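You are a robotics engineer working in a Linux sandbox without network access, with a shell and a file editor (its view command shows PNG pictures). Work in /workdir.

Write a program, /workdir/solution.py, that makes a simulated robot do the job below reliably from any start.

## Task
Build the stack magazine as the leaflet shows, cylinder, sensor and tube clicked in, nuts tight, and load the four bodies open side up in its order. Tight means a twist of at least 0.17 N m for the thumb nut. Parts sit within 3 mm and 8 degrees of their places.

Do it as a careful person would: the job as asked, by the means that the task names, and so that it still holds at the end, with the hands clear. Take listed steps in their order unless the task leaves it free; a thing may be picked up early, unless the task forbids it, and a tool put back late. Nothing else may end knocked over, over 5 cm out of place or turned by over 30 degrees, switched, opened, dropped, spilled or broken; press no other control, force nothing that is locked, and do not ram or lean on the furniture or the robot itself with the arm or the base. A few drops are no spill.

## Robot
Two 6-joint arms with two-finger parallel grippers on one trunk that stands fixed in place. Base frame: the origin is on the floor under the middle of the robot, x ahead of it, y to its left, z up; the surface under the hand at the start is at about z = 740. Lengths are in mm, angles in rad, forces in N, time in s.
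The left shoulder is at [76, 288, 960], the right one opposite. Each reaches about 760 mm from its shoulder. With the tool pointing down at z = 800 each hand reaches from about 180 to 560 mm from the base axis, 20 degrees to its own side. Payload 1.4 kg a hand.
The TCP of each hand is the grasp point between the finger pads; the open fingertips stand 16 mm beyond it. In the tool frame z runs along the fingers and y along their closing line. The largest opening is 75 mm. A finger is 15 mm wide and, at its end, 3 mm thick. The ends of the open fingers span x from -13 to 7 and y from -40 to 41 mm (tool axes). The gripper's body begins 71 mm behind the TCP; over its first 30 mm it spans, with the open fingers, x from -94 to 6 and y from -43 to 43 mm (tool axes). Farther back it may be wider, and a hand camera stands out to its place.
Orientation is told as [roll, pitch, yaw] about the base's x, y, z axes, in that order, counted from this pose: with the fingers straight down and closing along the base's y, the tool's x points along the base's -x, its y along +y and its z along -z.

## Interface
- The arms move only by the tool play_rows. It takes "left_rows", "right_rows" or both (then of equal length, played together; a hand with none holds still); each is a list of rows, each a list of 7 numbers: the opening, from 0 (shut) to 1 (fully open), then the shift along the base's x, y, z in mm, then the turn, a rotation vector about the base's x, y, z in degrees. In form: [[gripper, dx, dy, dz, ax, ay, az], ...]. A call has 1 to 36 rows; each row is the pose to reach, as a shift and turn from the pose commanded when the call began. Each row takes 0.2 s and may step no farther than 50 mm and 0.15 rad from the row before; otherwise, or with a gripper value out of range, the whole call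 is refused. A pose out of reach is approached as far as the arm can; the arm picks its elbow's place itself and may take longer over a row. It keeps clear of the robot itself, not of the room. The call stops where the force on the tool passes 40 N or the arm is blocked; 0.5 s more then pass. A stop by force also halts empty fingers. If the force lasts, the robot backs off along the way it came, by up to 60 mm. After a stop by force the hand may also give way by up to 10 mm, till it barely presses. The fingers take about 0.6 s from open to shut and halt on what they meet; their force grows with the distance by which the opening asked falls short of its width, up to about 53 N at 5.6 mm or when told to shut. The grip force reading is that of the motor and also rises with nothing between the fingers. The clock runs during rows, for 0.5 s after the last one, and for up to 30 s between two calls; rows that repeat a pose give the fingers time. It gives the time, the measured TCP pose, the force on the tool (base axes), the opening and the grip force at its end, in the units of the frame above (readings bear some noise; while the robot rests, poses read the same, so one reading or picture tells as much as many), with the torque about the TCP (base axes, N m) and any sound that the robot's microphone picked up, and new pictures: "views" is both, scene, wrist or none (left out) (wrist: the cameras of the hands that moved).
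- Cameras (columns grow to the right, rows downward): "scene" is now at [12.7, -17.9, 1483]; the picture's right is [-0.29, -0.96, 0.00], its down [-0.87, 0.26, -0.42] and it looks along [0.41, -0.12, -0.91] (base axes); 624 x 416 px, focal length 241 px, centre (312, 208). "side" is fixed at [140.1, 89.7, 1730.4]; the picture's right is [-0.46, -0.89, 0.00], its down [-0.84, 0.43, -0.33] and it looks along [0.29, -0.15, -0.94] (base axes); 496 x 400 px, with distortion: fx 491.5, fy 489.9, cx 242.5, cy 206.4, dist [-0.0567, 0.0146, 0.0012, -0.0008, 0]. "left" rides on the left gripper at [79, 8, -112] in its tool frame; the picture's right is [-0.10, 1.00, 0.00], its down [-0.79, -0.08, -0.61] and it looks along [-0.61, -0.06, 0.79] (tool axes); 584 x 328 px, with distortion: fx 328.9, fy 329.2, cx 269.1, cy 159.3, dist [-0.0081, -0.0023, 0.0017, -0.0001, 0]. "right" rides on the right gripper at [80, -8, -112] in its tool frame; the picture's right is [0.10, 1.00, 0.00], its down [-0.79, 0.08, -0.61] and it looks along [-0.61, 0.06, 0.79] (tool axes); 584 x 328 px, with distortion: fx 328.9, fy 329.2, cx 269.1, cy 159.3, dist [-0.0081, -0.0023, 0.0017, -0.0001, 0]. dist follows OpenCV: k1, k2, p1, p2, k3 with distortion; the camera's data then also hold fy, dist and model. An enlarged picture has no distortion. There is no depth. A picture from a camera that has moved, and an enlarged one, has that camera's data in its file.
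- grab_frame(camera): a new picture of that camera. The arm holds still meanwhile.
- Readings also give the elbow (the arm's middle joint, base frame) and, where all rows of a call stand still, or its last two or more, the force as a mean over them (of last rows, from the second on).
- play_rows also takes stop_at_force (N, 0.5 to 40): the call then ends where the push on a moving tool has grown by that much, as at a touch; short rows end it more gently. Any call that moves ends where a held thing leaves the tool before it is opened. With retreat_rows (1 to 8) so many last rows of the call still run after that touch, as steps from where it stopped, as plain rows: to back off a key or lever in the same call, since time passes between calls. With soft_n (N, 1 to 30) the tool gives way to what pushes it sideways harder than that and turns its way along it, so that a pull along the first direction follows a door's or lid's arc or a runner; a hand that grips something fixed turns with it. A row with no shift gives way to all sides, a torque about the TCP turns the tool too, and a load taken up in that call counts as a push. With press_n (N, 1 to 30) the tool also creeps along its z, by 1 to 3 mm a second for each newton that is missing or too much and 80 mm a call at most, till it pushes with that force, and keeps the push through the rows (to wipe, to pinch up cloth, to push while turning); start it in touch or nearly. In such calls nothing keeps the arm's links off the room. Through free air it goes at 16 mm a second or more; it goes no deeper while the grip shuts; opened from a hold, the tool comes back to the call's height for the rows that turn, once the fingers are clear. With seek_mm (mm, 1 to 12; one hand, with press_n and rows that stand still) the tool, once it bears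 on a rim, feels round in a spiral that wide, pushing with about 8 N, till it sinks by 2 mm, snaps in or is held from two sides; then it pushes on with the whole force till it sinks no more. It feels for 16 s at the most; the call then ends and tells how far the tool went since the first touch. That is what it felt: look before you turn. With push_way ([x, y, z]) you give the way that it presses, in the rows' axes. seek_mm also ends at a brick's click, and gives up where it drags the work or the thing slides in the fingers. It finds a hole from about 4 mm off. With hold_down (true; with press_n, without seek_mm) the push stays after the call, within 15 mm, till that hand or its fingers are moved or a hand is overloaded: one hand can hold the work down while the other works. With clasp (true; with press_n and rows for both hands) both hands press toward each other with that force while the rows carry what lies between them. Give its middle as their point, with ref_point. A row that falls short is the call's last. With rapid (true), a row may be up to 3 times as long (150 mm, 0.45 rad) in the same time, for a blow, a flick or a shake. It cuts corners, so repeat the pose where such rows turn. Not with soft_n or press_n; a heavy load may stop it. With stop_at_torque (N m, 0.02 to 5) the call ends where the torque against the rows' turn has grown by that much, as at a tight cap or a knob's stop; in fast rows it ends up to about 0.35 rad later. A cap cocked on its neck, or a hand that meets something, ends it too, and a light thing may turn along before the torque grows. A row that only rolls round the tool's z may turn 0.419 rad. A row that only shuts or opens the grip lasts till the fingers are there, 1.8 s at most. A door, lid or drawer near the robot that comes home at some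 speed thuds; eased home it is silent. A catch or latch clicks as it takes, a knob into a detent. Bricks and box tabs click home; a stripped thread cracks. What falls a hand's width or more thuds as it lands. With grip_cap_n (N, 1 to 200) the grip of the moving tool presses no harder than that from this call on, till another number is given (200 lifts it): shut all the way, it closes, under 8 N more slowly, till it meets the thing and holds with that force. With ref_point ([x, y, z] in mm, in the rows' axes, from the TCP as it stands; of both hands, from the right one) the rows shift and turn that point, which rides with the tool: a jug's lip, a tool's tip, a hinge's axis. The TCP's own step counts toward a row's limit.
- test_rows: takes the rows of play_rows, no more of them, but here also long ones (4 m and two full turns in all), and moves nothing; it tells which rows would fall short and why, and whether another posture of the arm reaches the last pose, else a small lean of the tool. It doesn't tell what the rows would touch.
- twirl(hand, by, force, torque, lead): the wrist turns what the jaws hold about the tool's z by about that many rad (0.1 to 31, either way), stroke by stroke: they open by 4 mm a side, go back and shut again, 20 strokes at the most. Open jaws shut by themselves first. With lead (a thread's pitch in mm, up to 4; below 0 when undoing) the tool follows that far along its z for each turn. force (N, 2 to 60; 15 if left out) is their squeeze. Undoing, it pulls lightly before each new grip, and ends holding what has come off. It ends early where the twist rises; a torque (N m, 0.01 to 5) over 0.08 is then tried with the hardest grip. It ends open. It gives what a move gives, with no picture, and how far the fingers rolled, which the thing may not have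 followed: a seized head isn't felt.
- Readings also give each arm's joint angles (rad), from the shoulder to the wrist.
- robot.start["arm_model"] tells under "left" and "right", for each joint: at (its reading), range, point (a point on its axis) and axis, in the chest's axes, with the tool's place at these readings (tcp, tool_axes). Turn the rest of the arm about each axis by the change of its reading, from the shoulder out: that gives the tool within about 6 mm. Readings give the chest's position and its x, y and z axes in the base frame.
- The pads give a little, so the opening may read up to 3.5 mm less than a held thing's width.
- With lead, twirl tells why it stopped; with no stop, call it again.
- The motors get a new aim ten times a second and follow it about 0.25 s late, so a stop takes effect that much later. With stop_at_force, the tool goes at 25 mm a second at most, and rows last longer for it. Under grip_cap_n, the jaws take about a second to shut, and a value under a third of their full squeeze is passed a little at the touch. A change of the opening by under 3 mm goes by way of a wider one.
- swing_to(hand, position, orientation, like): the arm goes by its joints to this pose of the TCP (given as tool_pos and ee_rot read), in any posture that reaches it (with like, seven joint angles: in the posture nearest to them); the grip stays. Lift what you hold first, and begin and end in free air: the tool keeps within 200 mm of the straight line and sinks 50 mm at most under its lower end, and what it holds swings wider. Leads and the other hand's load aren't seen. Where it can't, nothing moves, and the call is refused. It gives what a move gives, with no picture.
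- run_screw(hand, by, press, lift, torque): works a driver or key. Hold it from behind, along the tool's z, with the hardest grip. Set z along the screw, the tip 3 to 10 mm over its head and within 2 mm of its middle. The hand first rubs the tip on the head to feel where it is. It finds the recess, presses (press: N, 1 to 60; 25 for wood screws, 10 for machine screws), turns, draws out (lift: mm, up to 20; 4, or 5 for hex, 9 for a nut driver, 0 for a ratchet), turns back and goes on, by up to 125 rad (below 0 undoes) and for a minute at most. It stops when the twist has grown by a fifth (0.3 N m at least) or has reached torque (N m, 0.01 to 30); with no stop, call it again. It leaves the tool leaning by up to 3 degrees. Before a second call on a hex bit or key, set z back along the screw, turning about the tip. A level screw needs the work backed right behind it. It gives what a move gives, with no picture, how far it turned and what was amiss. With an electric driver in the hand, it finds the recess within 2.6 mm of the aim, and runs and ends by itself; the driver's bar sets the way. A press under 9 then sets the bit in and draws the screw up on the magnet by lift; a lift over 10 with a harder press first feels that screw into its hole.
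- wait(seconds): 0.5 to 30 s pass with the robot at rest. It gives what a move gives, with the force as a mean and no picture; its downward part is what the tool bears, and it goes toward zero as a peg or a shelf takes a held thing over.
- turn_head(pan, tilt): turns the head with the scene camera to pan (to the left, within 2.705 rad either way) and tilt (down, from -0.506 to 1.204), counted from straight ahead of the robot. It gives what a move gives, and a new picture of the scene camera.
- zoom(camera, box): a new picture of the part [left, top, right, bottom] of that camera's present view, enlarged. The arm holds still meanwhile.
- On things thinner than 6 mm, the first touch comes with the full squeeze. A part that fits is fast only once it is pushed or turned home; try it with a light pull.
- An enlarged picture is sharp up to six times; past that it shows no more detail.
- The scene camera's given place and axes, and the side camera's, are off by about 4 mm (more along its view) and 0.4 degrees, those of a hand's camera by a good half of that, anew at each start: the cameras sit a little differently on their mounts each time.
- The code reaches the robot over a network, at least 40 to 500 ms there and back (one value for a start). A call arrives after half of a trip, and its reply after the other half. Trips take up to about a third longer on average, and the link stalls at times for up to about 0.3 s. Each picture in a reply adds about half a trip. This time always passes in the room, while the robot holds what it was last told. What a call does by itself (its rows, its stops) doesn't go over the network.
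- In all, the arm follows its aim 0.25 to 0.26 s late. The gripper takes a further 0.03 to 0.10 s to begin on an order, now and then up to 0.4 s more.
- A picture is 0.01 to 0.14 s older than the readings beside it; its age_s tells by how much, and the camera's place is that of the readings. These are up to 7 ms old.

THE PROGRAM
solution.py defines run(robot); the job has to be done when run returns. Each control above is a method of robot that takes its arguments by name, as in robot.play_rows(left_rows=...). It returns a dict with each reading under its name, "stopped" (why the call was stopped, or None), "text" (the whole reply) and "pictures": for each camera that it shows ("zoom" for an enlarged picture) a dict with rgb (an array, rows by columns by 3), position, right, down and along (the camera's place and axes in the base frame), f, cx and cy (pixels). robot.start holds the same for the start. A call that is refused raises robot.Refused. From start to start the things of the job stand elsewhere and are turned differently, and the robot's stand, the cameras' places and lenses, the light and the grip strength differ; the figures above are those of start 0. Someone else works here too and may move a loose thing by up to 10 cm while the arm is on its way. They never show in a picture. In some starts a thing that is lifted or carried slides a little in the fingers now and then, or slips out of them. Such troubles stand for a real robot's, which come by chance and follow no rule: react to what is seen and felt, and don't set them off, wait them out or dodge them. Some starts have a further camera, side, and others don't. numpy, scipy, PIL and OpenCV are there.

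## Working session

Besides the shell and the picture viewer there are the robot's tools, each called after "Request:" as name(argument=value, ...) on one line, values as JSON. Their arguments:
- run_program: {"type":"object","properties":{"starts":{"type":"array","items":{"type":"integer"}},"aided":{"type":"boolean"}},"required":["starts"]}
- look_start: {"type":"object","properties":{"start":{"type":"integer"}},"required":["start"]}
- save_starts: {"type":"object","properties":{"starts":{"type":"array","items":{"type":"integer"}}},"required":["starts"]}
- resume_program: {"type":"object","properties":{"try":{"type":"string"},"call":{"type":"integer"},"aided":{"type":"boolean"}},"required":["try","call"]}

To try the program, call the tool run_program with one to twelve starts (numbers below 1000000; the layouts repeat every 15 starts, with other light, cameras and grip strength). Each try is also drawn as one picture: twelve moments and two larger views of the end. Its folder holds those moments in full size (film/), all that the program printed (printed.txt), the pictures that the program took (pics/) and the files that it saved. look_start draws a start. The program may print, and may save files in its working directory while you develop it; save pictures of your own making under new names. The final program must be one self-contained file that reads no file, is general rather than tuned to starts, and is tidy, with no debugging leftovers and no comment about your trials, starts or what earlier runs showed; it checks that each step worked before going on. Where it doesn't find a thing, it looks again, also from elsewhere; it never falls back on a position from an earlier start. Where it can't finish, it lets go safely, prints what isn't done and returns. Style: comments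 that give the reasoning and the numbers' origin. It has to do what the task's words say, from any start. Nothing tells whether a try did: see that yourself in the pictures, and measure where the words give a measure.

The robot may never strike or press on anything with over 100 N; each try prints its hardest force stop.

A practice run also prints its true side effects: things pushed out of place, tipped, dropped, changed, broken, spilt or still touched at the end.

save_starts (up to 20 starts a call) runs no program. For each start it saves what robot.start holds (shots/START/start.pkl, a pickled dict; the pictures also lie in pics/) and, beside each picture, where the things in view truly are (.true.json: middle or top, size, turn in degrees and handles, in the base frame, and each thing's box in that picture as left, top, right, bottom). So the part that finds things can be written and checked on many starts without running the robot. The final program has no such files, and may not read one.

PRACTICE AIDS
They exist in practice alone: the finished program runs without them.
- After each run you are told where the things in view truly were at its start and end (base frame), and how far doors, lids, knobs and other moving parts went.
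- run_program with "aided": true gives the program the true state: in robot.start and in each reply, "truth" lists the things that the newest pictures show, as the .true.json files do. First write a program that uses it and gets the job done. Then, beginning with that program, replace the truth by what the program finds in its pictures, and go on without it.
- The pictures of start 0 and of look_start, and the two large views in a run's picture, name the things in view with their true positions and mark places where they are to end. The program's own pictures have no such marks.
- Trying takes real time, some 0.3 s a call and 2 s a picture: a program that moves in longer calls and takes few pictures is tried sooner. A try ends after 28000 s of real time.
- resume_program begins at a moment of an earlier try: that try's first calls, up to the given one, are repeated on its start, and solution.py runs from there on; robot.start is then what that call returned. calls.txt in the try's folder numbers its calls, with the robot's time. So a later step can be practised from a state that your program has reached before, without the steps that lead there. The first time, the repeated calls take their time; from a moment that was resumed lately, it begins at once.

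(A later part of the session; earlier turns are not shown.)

```bash
cd /workdir; wc -l src/*.py
```

```text
   120 src/10_geometry.py
   172 src/20_shapes.py
   181 src/30_parts.py
   221 src/40_vision.py
   126 src/50_arm.py
   130 src/60_world.py
   361 src/70_robot.py
    42 src/75_cell.py
   238 src/80_plan.py
   153 src/85_hands.py
   199 src/87_fit.py
   292 src/90_survey.py
   147 src/95_job.py
  2382 total
# NOTES (persistent)
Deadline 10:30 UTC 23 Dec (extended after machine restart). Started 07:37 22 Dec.
tools/simplan.py out.png starts... = offline planner check (tools/front.json = table edges). Table front: take FIRST edge going from table toward robot (stand edge is stronger).
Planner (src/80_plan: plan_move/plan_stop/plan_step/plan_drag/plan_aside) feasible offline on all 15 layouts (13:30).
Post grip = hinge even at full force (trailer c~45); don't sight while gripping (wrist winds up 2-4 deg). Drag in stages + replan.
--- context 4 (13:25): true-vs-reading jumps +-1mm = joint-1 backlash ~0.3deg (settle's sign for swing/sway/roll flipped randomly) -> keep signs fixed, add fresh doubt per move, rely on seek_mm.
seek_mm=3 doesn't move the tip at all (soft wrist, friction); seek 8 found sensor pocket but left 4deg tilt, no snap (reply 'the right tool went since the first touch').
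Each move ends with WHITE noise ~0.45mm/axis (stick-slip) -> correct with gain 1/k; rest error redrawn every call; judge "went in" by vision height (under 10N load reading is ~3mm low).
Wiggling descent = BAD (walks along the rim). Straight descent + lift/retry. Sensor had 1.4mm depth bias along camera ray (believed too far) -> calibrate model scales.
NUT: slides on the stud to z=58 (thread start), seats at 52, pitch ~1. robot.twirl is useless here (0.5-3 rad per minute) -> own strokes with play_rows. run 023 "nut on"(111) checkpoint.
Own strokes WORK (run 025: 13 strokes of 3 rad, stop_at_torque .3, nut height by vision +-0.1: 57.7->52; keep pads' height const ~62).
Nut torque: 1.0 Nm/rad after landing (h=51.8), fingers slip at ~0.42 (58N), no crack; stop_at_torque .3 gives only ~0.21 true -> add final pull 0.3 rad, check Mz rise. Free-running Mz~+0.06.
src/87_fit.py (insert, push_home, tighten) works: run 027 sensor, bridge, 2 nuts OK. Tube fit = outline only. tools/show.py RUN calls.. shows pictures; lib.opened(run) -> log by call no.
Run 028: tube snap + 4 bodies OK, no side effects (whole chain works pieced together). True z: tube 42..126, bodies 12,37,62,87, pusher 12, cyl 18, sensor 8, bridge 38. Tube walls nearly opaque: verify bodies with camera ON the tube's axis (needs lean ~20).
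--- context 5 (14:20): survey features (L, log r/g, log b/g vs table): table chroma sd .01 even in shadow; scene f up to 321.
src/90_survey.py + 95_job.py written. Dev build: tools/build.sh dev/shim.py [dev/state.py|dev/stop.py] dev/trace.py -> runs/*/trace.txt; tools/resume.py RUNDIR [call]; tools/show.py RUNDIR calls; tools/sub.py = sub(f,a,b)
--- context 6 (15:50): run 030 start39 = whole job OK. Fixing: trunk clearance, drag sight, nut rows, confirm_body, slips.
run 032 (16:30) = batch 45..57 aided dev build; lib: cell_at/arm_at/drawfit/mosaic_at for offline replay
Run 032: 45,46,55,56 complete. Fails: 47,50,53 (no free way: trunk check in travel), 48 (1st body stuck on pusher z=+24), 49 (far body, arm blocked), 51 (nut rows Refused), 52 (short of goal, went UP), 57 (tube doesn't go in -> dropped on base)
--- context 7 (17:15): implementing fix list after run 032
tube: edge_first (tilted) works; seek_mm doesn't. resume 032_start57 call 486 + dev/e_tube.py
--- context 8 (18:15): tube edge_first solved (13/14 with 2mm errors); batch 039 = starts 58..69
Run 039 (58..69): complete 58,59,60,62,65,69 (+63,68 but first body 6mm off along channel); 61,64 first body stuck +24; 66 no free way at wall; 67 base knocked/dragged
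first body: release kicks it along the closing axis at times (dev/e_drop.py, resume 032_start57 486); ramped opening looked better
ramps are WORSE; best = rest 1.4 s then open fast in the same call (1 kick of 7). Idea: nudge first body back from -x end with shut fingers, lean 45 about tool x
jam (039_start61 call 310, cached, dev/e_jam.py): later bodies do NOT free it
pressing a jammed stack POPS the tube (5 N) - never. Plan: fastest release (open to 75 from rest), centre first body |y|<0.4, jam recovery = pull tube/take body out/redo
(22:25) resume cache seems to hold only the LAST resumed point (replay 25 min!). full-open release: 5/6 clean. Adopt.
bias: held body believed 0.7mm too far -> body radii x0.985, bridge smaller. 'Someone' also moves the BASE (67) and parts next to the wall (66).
```

```bash
cd /workdir; cat src/95_job.py
```

```text
# ---------------------------------------------------------------------------
# The job: the leaflet's steps in their order, each one checked.
# ---------------------------------------------------------------------------

def relocate(move):
    take(move.arm, move.thing, move.hold, move.width)
    put(move.arm, move.goal)


def bring_base(cell):
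    """Drags the base to where the hands can work on it, after clearing the way."""
    for _ in range(14):
        move = plan_drag(cell)
        if not move:
            return
        if in_lane(cell, move):
            relocate(plan_aside(cell, move, move.goal))
        else:
            drag(move)
    raise Trouble("the base doesn't get to a good place")


def fill(cell, seat):
    """Brings a part to its seat, by way of the table if one grip won't do; gives the arm."""
    if not cell.loose(seat.name):
        raise Trouble(f"the {seat.name} can't be found")
    facing_known = seat.name != "sensor"
    for _ in range(6):
        if not facing_known and tilt_of(cell.loose("sensor")[0].place) < 0.5:
            find_window(cell, cell.loose("sensor")[0])
            facing_known = True
        move, ends_there = plan_step(cell, seat)
        if ends_there:
            arm, place = move.arm, inv(cell.base.place) @ move.goal
            take(arm, move.thing, move.hold, move.width)
            insert(arm, seat, place)
            if seat.name == "pusher":
                push_to_stop(arm)
                place[0, 3] = PUSHER_STOP - 0.5
            seat.part, move.thing.host, move.thing.seat = move.thing, cell.base, place
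            arm.held = None
            if seat.name != "nut":
                leave(arm, 45)
            return arm
        relocate(move)
    raise Trouble(f"the {seat.name} can't be brought to its place")


def confirm(cell, arm, seat):
    """Checks by pictures, from up to three sides, that a part sits where it should. If it doesn't,
    it counts as loose again."""
    thing, base = seat.part, cell.base
    for _ in range(3):
        arm = arm or look_at(cell, thing)
        base.doubt(0.5, 0.3 * DEG)
        sight(arm, base)
        place, support = seated(arm, thing, 1.5, 1.5 * DEG)
        shift, turn = gap(thing.seat, place)
        if support > LEAST_SUPPORT and shift < 2.5 and turn < 4 * DEG:
            return
        arm.mishaps.append(arm.tool)
        arm = None
    seat.part = None
    thing.lay(base.place @ place, 2, 2 * DEG)
    raise Trouble(f"the {thing.name} doesn't sit as it should")


def confirm_body(cell, seat):
    """Checks, by a look down the tube, that a body has dropped onto the ones before it."""
    thing, base = seat.part, cell.base
    below = sum(s.done for s in cell.seats if s.name.endswith("body"))
    bottom = pose((*seat.pose[:2, 3], 12.5 + 25 * below))
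    for _ in range(3):
        rim = apply(base.place @ seat.pose, 10 * EZ)
        arm = look_from(cell, rim + np.array([(0, 0, 0), *(10 * spokes(EZ, 8)), *(20 * spokes(EZ, 8))]) + 170 * EZ, rim)
        sight(arm, base)
        view = arm.close_up(apply(inv(arm.eye(arm.view)[0]), rim + 24 * spokes(EZ, 8)), 10)
        found = []  # its size in the picture tells how high it is
        for height in range(0, 105 - 25 * below, 12):
            thing.seat = shifted(bottom, height * EZ)
            fit = arm.fit(view, thing, spread((1.5, 1.5, 5), 1 * DEG), doubt=5)
            found.append((fit.support, (inv(base.place @ bottom) @ arm.eye(view)[0] @ fit.place)[2, 3]))
        thing.seat = bottom
        support, height = max(found)
        if support > LEAST_SUPPORT and abs(height) < 8:
            return
        arm.mishaps.append(arm.tool)
    raise Trouble(f"the {thing.name} isn't seen on the stack")


def work(cell, attempt):
    """Looks at the table and goes on from the first step that isn't done."""
    survey(cell, pan=(0.0, 0.2, -0.2)[attempt % 3])
    if cell.base.lost:
        raise Trouble("the base can't be found")
    if not any(seat.part for seat in cell.seats if seat.name == "bridge"):  # it covers the base's handles
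        bring_base(cell)
    for seat in cell.seats:
        if seat.done:
            continue
        arm = None if seat.part else fill(cell, seat)
        if seat.name == "nut":
            tighten(*reach_nut(cell, seat.part, arm), seat.part)
        elif seat.name.endswith("body"):
            confirm_body(cell, seat)
        else:
            confirm(cell, arm, seat)
        seat.done = True


def let_go(arm):
    """Frees a hand after a trouble: it sets down what it still holds, and rises."""
    thing = arm.held
    if thing and arm.width > 4:
        arm.follow([arm.raised(arm.tool, 30)], pace=8)
        set_aside(arm)
    elif arm.tool[2, 3] < TABLE_Z + 160:
        leave(arm, 50)
    arm.held = None


def run(robot):
    cell = Cell(robot)
    for arm in cell.arms:
        arm.find_fingers()
    failures = []  # how many steps were done at each trouble
    while len(failures) < 20 and failures[-6:].count(sum(seat.done for seat in cell.seats)) < 6:
        try:
            for arm in cell.arms if failures else ():
                let_go(arm)
            work(cell, failures.count(sum(seat.done for seat in cell.seats)))
            for arm in cell.arms:
                arm.park()
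            print("The stack magazine is built and loaded.")
            return
        except (Trouble, robot.Refused) as trouble:
            print(f"Trouble: {trouble}.")
            failures.append(sum(seat.done for seat in cell.seats))
            for arm in cell.arms:
                arm.mishaps += [] if arm.errand is PARKS[arm.name] else [arm.errand]
    for arm in cell.arms:
        with contextlib.suppress(Trouble, robot.Refused):
            let_go(arm)
            arm.park()
    print("Not done:", ", ".join(seat.name for seat in cell.seats if not seat.done) or "any step")
```

```bash
cd /workdir; cat src/87_fit.py src/85_hands.py
```

```text
# ---------------------------------------------------------------------------
# Fitting the parts in.
# ---------------------------------------------------------------------------

BRIDGE_TOP = 51.9
PUSHER_STOP = 4.8  # the pusher's x on the base when it touches the end of its channel
PITCH = 1.0  # of the studs' M6 thread
# Where to aim beside the seat after a miss, along the camera's view and across it.
SIDESTEPS = ((0, 0), (0, 0), (0.8, 0), (-0.8, 0), (0, 0.7), (0, -0.7), (1.5, 0), (-1.5, 0))


def height_over(arm, place):
    """How far the held part is above that place on the base, by the newest picture."""
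    base = arm.cell.base
    base.doubt(0.5, 0.3 * DEG)
    sight(arm, base)
    return (inv(base.place @ place) @ arm.tool @ arm.grip)[2, 3]


def push_home(arm, seat, place):
    """Pushes the lined-up part down, the harder the surer it is in its guides; tells if it is home."""
    if seat.name.endswith("body"):
        arm.follow([shifted(arm.tool, -6 * EZ)], pace=2, look=True)
        return height_over(arm, place) < 4
    for force in (6, 12, 20, 30) if seat.clicks else (6, 12):
        arm.press(force, 1.6 + seat.depth / 20, views="wrist")
        if seat.clicks and arm.clicked:
            return True
        height = height_over(arm, place)
        if height < 2.6 and not seat.clicks:
            return True
        if height > seat.depth - 2.2:
            # It stands on the rim, whose height is known. That tells how far it is from the
            # camera, which the picture of a small part leaves open by a millimetre or two.
            ray = unit((arm.grip - arm.mount)[:3, 3])
            sink = arm.tool[2, :3] @ ray
            arm.taken = shifted(arm.grip, ray * np.clip((seat.depth - height) * sink / (sink ** 2 + 0.2), -2, 2))
            return False
    return False


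def edge_first(arm, aim):
    """Poses that lead the tube into its bore from aim, 3 mm above it.

    The bore leaves it only 0.5 mm a side. Tipped by 9 degrees, its low edge dips 4 mm into the
    bore. It is pushed that way while it barely rests on the rim, or it would wedge there; the
    soft arm's aim goes 7 mm too far, so that the bore's wall centres it. Then it is set upright.
    """
    bottom, level = (aim @ arm.grip)[:3, 3], unit(aim[:3, 1] * [1, 1, 0])
    steps = ((-4, 3, 9), (-4, -3.5, 9), (7, -4.5, 9), (7, -9.5, 9), (4.5, -10, 5), (0.5, -10.5, 0))
    ways = [[pose(bottom + ahead * np.cross(axis, EZ) + up * EZ, rot(tip * DEG * axis)) @ pose(-bottom) @ aim
             for ahead, up, tip in steps] for axis in (level, -level)]
    return max(ways, key=lambda way: arm.slack(np.array(way)).min())


def insert(arm, seat, place):
    """Brings the held part to its place on the base. After a miss it lifts it and tries again."""
    base, thing = arm.cell.base, arm.held
    points = thing.shape.corners * [1, 1, 0] if len(thing.kind.spins) < ROUND else np.zeros((1, 3))
    arm.travel(base.place @ shifted(place, (seat.depth + 12) * EZ) @ inv(arm.grip), look=True)
    arm.clicked = False
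    for along, across in SIDESTEPS:
        check_grip(arm)
        sight(arm, base)
        side = (inv(base.place) @ arm.tool)[:3, 1]
        above = shifted(place, along * np.cross(side, EZ) + across * side + (seat.depth + 3) * EZ)
        aim = line_up(arm, base, above, points, seat.play)
        if seat.name == "tube":
            arm.follow(edge_first(arm, aim), pace=1.6)
        else:
            arm.follow([aim, shifted(aim, -7 * EZ)], pace=1.2)
        home = push_home(arm, seat, place)
        if not seat.name.endswith("body"):
            arm.ease()
        if home:
            return
        # A light pull tells a part that is fast, though no click was heard, from a loose one.
        arm.follow([shifted(arm.tool, 5 * EZ)], pace=2, look=True)
        if seat.clicks and (arm.clicked or height_over(arm, place) < 1):
            return
        arm.follow([base.place @ shifted(above, 5 * EZ) @ inv(arm.grip)], pace=4, look=True)
    raise Trouble(f"the {thing.name} doesn't go in")


def push_to_stop(arm):
    """Slides the held pusher to the end of its channel, where its hole meets the cylinder's pin."""
    base, start = arm.cell.base, arm.tool
    way = base.place[:3, 0]
    for pushed in (4, 6.5, 9, 11.5):
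        arm.follow([shifted(arm.tool, (4 if pushed == 4 else 2.5) * way)], pace=1, look=True)
        base.doubt(1, 0.5 * DEG)
        sight(arm, base)
        if (inv(base.place) @ arm.tool @ arm.grip)[0, 3] > PUSHER_STOP - 1.2:
            break
    # The soft arm would spring forward as the fingers open.
    arm.follow([shifted(arm.tool, min((arm.tool - start)[:3, 3] @ way + 2 - pushed, 0) * way)], pace=2)


def seated(arm, thing, shift, turn):
    """Measures a fitted part, which may be that far off: its pose on the base, and the fit's support."""
    fit = arm.fit(arm.view, thing, spread(shift, turn))
    return inv(thing.host.place) @ arm.eye(arm.view)[0] @ fit.place, fit.support


def round_nut(nut, yaws):
    """The upright tool's poses round a nut on its stud. At this height the pads cover the nut all
    along its way, and their tips clear the bridge by 4 mm."""
    point = apply(nut.host.place, (*nut.seat[:2, 3], BRIDGE_TOP + 10))
    return np.array([flat_pose(*point, yaw) for yaw in yaws]).reshape(-1, 4, 4) @ pose(-DOWN @ PAD, DOWN)


def arc_round(arm, nut):
    """The yaws of the longest sweep, clockwise and about half a turn, that a hand can make round a nut."""
    out = nut.place[:3, 3] - SHOULDERS[arm.name]
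    yaws = np.arctan2(out[1], out[0]) + np.arange(2.1, -2.1, -0.13)
    tools = round_nut(nut, yaws)
    free = (arm.slack(tools) > LEAST_SLACK) & (arm.cell.relief(nut).clearance(tools, cached_points(32)) > -1)
    runs = [list(run) for ok, run in itertools.groupby(range(len(free)), free.__getitem__) if ok]
    run = max(runs, key=len, default=[])
    spare = max(len(run) - 27, 0) // 2
    return yaws[run[spare:spare + 27]]


def reach_nut(cell, nut, holder):
    """Brings round a nut the fingers that can turn it the farthest; gives that arm and its sweep.
    holder is the arm that has just put the nut on its stud, if any."""
    arcs = {arm: arc_round(arm, nut) for arm in cell.arms}
    arm = max(arcs, key=lambda arm: len(arcs[arm]) * (1.4 if arm is holder else 1)
              / (1 + arm.dislike(round_nut(nut, arcs[arm][4:5])).sum()))
    yaws = arcs[arm]
    if len(yaws) < 8:
        raise Trouble("no hand has room to turn the nut")
    if arm is holder and min(gap(arm.tool, tool)[1] for tool in round_nut(nut, yaws)) < 0.3:
        return arm, yaws
    if holder:
        leave(holder, 45)
    arm.opening = 32
    arm.travel(arm.raised(round_nut(nut, yaws)[4], 25), look=True)
    sight(arm, cell.base)
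    arm.settle(shifted(round_nut(nut, yaws)[4], 14 * EZ))
    sight(arm, cell.base)
    arm.follow([round_nut(nut, yaws)[4]], pace=4)
    return arm, yaws


def regrip(arm, nut, yaws):
    """Opens the fingers, takes them back round the nut to the first of these yaws, and shuts them."""
    base = nut.host
    here = np.argmin([gap(arm.tool, tool)[1] for tool in round_nut(nut, yaws)])
    moved = arm.reply["stopped"] or gap(arm.tool, round_nut(nut, yaws)[here])[0] > 4
    arm.open(32, **({"views": "wrist"} if moved else {}))
    if moved:  # a hard twist may have taken the loose base along
        base.doubt(3, 3 * DEG)
        sight(arm, base)
    arm.follow(round_nut(nut, yaws[here::-1]), pace=40, look=True)
    for attempt in range(3):
        base.doubt(0.5, 0.3 * DEG)
        sight(arm, base)
        if gap(arm.tool, round_nut(nut, yaws)[0])[0] < 3 + attempt:
            break
        arm.settle(round_nut(nut, yaws)[0])
    place, support = seated(arm, nut, (0.2, 0.2, 2), 0.5 * DEG)
    if support > LEAST_SUPPORT:
        nut.seat = shifted(nut.seat, (place - nut.seat)[2, 3] * EZ)
    arm.open(0)
    if not 18 < arm.width < 24:
        raise Trouble("the fingers didn't close squarely on the nut")


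def turn_nut(arm, nut, turns, **options):
    """Turns the gripped nut clockwise through these angles; gives the twist that is felt at the end."""
    axis, tool = pose(nut.place[:3, 3]), arm.tool
    tools = [axis @ flat_pose(0, 0, -PITCH * turn / (2 * np.pi), -turn) @ inv(axis) @ tool for turn in turns]
    reply = arm.play([row_to(arm.reading, arm.reading_for(tool)) for tool in tools], **options)
    return reply[arm.name + "_moment"][2]


def tighten(arm, yaws, nut):
    """Runs a nut down its stud, stroke by stroke, and pulls it tight.

    Once it bears on the bridge the twist grows by 1 N m for each rad, and at about 0.4 N m the
    pads slip, which spares the thread. A stroke's stop at 0.3 N m includes the joints' friction,
    so a pull of 0.55 rad follows, and the twist must then stand well over the 0.17 N m asked for.
    """
    free, bears = [0.06], False  # the twist that is felt while the nut runs freely
    for _ in range(500 // (len(yaws) - 4)):  # 10 turns; the thread takes 6
        regrip(arm, nut, yaws)
        if bears:
            if turn_nut(arm, nut, np.minimum(0.05 * np.arange(1, 14), 0.55)) - np.median(free) > 0.22:
                return leave(arm, 45)
            bears = False
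        else:
            twist = turn_nut(arm, nut, 0.13 * np.arange(1, len(yaws) - 3), stop_at_torque=0.3)
            hard = arm.reply["stopped"] or twist - np.median(free) > 0.2
            free += [] if hard else [twist]
            bears = hard and nut.seat[2, 3] < BRIDGE_TOP + 2.5  # its height is seen to about 1.5 mm
    raise Trouble("the nut doesn't get tight")


# ---------------------------------------------------------------------------
# Handling: take a thing, put it down, fit it in.
# ---------------------------------------------------------------------------

LEAST_SUPPORT = 0.4  # true fits find 55 to 100 % of the edges


def look_from(cell, eyes, target):
    """Takes a picture of target from one of these points; gives the arm that did."""
    (tool, cost), arm = min(((arm.viewpoint(eyes, target), arm) for arm in cell.arms), key=lambda best: best[0][1])
    if cost == np.inf:
        raise Trouble("no hand gets a view")
    arm.travel(tool, look=True)
    return arm


def look_at(cell, thing):
    middle = thing.corners.mean(0)
    return look_from(cell, np.concatenate([middle + r * spokes(EZ, 12) + 190 * EZ for r in (90, 160)]), middle)


def sight(arm, thing):
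    """Measures a thing in the hand's newest picture. A second try allows that it was nudged, or
    that the arm is farther off than usual."""
    for _ in range(2):
        fit = arm.fit(arm.view, thing)
        if fit.support > LEAST_SUPPORT:
            arm.believe(fit)
            return
        thing.doubt(6, 5 * DEG)
        arm.belief.fade(arm.foot, 1, [4] * 3)
    raise Trouble(f"the {thing.name} isn't where it was expected")


def take(arm, thing, hold, width):
    """Closes the fingers on a thing, with the tool at hold in the thing's frame."""
    thing.suspect = True  # till it has been put down again
    height = max(thing.corners[:, 2].max() - (thing.place @ hold)[2, 3] + 28, 30)
    arm.opening = min(width + ROOM_TO_TAKE, FULL_OPENING)
    arm.travel(arm.raised(thing.place @ hold, height), look=True)
    sight(arm, thing)
    if gap(arm.tool, arm.raised(thing.place @ hold, height))[0] > 5:  # a large correction is checked first
        arm.follow([arm.raised(thing.place @ hold, height - 5)], pace=15, look=True)
        sight(arm, thing)
    arm.follow([shifted(thing.place @ hold, 25 * EZ), thing.place @ hold], pace=12, look=True)
    for attempt in range(5):
        sight(arm, thing)
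        miss = pose_step(inv(arm.tool) @ thing.place @ hold)
        if norm(miss[:3] / (1.5, 2, 1.2)) < 1 + attempt / 3 and norm(miss[3:]) < 2.5 * DEG:
            break
        if attempt == 4 or (arm.reply[arm.name + "_wrist_force"][2] > 12 and miss[2] > 3):
            raise Trouble(f"the fingers don't get round the {thing.name}")
        arm.settle(thing.place @ hold)
    arm.open(0)
    if not width - 4.5 < arm.width < width + 2:
        arm.open(width + ROOM_TO_TAKE)
        raise Trouble(f"the fingers didn't close squarely on the {thing.name}")
    # Closing centres the thing between the pads and squares it with them.
    arm.held = thing
    arm.taken = arm.grip = step_pose(miss * [1, 0, 1, 0, 1, 0]) @ inv(hold)


def check_grip(arm):
    """Measures the held thing in a close picture, once as it was taken and once as if it had slid."""
    points = apply(inv(arm.mount) @ arm.grip, arm.held.shape.corners)
    view = arm.close_up(points, 8)
    fit, slid = arm.look_at_held(view, 1), arm.look_at_held(view, 5)
    if slid.support > fit.support + 0.12:
        fit, arm.taken = slid, arm.mount @ slid.place
    if fit.support < 0.35:
        raise Trouble(f"the {arm.held.name} doesn't lie in the fingers as it should")
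    arm.grip = arm.mount @ fit.place


def leave(arm, height):
    """Lets go, rises by height and takes a picture."""
    arm.held = None
    arm.open(arm.width + 1 + ROOM_TO_LEAVE)
    above = arm.raised(arm.tool, height)
    try:
        arm.follow([above], pace=15, look=True)
    except Trouble:  # the first rows only took a load off, or a finger brushed the part
        arm.follow([above], pace=15, look=True)


def put(arm, goal):
    """Sets the held thing down on the table."""
    thing = arm.held
    arm.travel(arm.raised(goal @ inv(arm.grip), 20), look=True)
    check_grip(arm)
    tool = goal @ inv(arm.grip)
    arm.follow([shifted(tool, 12 * EZ), shifted(tool, -0.7 * EZ)], pace=5)
    thing.lay(shifted(goal, ((arm.tool @ arm.grip) - goal)[:3, 3] * [1, 1, 0]), 1.5, 2 * DEG)
    leave(arm, 30)
    sight(arm, thing)
    thing.suspect = False


def set_aside(arm):
    """Lowers the held thing onto the nearest free spot, by touch, as it may lie askew in the fingers."""
    places, room = free_places(arm.cell, arm.held, None)
    tools = places[room > 25] @ inv(arm.grip)
    costs = np.linalg.norm(tools - arm.tool, axis=-2) @ (1, 0, 1, 0.01)
    good = np.minimum(arm.slack(tools), arm.slack(pose(30 * EZ) @ tools)) > LEAST_SLACK
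    good &= arm.cell.relief(arm.held).clearance(tools, cached_points(round(arm.width + 10))) > -2
    tool = tools[np.where(good, costs, np.inf).argmin()] if good.any() else arm.held.place @ inv(arm.grip)
    arm.travel(arm.raised(tool, 30))
    arm.follow([shifted(tool, 18 * EZ)], pace=6)
    arm.press(3, 3)
    arm.held.lay(arm.tool @ arm.grip, 4, 10 * DEG)
    leave(arm, 50)


def offset(place, goal, points):
    """How far the worst of these points of a thing at place lies beside its goal."""
    return np.linalg.norm((apply(place, points) - apply(goal, points))[:, :2], axis=1).max()


def line_up(arm, base, seat, points, play):
    """Brings the held thing to seat, in the base's frame, and gives the tool's best pose to aim at.

    Each move ends a little off at random, so later misses are only corrected in part.
    """
    aim = base.place @ seat @ inv(arm.grip)
    for attempt in range(1, 7):
        arm.settle(aim)
        sight(arm, base)
        miss = offset(arm.tool @ arm.grip, base.place @ seat, points)
        aim = between(arm.tool, base.place @ seat @ inv(arm.grip), max(1 / attempt, (miss - 1) / max(miss, 1)))
        if miss < play * (0.7 + 0.3 * attempt):
            return aim
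    raise Trouble(f"the {arm.held.name} can't be lined up")


def drag(move):
    """Pulls the base along by a post; of a long way, only the first 100 mm."""
    arm, base = move.arm, move.thing
    path = move.path if len(move.path) < 9 else move.path[:6]
    take(arm, base, move.hold, move.width)
    arm.held = None  # it stays on the table
    tools = [place @ inv(path[0]) @ arm.tool for place in path]
    # The soft arm trails its aim by 9 mm under the base's friction, and by more at times.
    lead = 9 * unit((tools[-1] - arm.tool)[:3, 3])
    with contextlib.suppress(Trouble):
        arm.follow(tools[1:] + [shifted(tools[-1], lead)], pace=8)
    if not arm.reply["stopped"]:
        arm.play([np.r_[-lead, 0, 0, 0]])
    k = np.argmin([gap(tool, arm.tool)[0] for tool in tools])
    base.lay(shifted(path[k], (arm.tool - tools[k])[:3, 3] * [1, 1, 0]), 8, 8 * DEG)
    leave(arm, 70)
    sight(arm, base)
```

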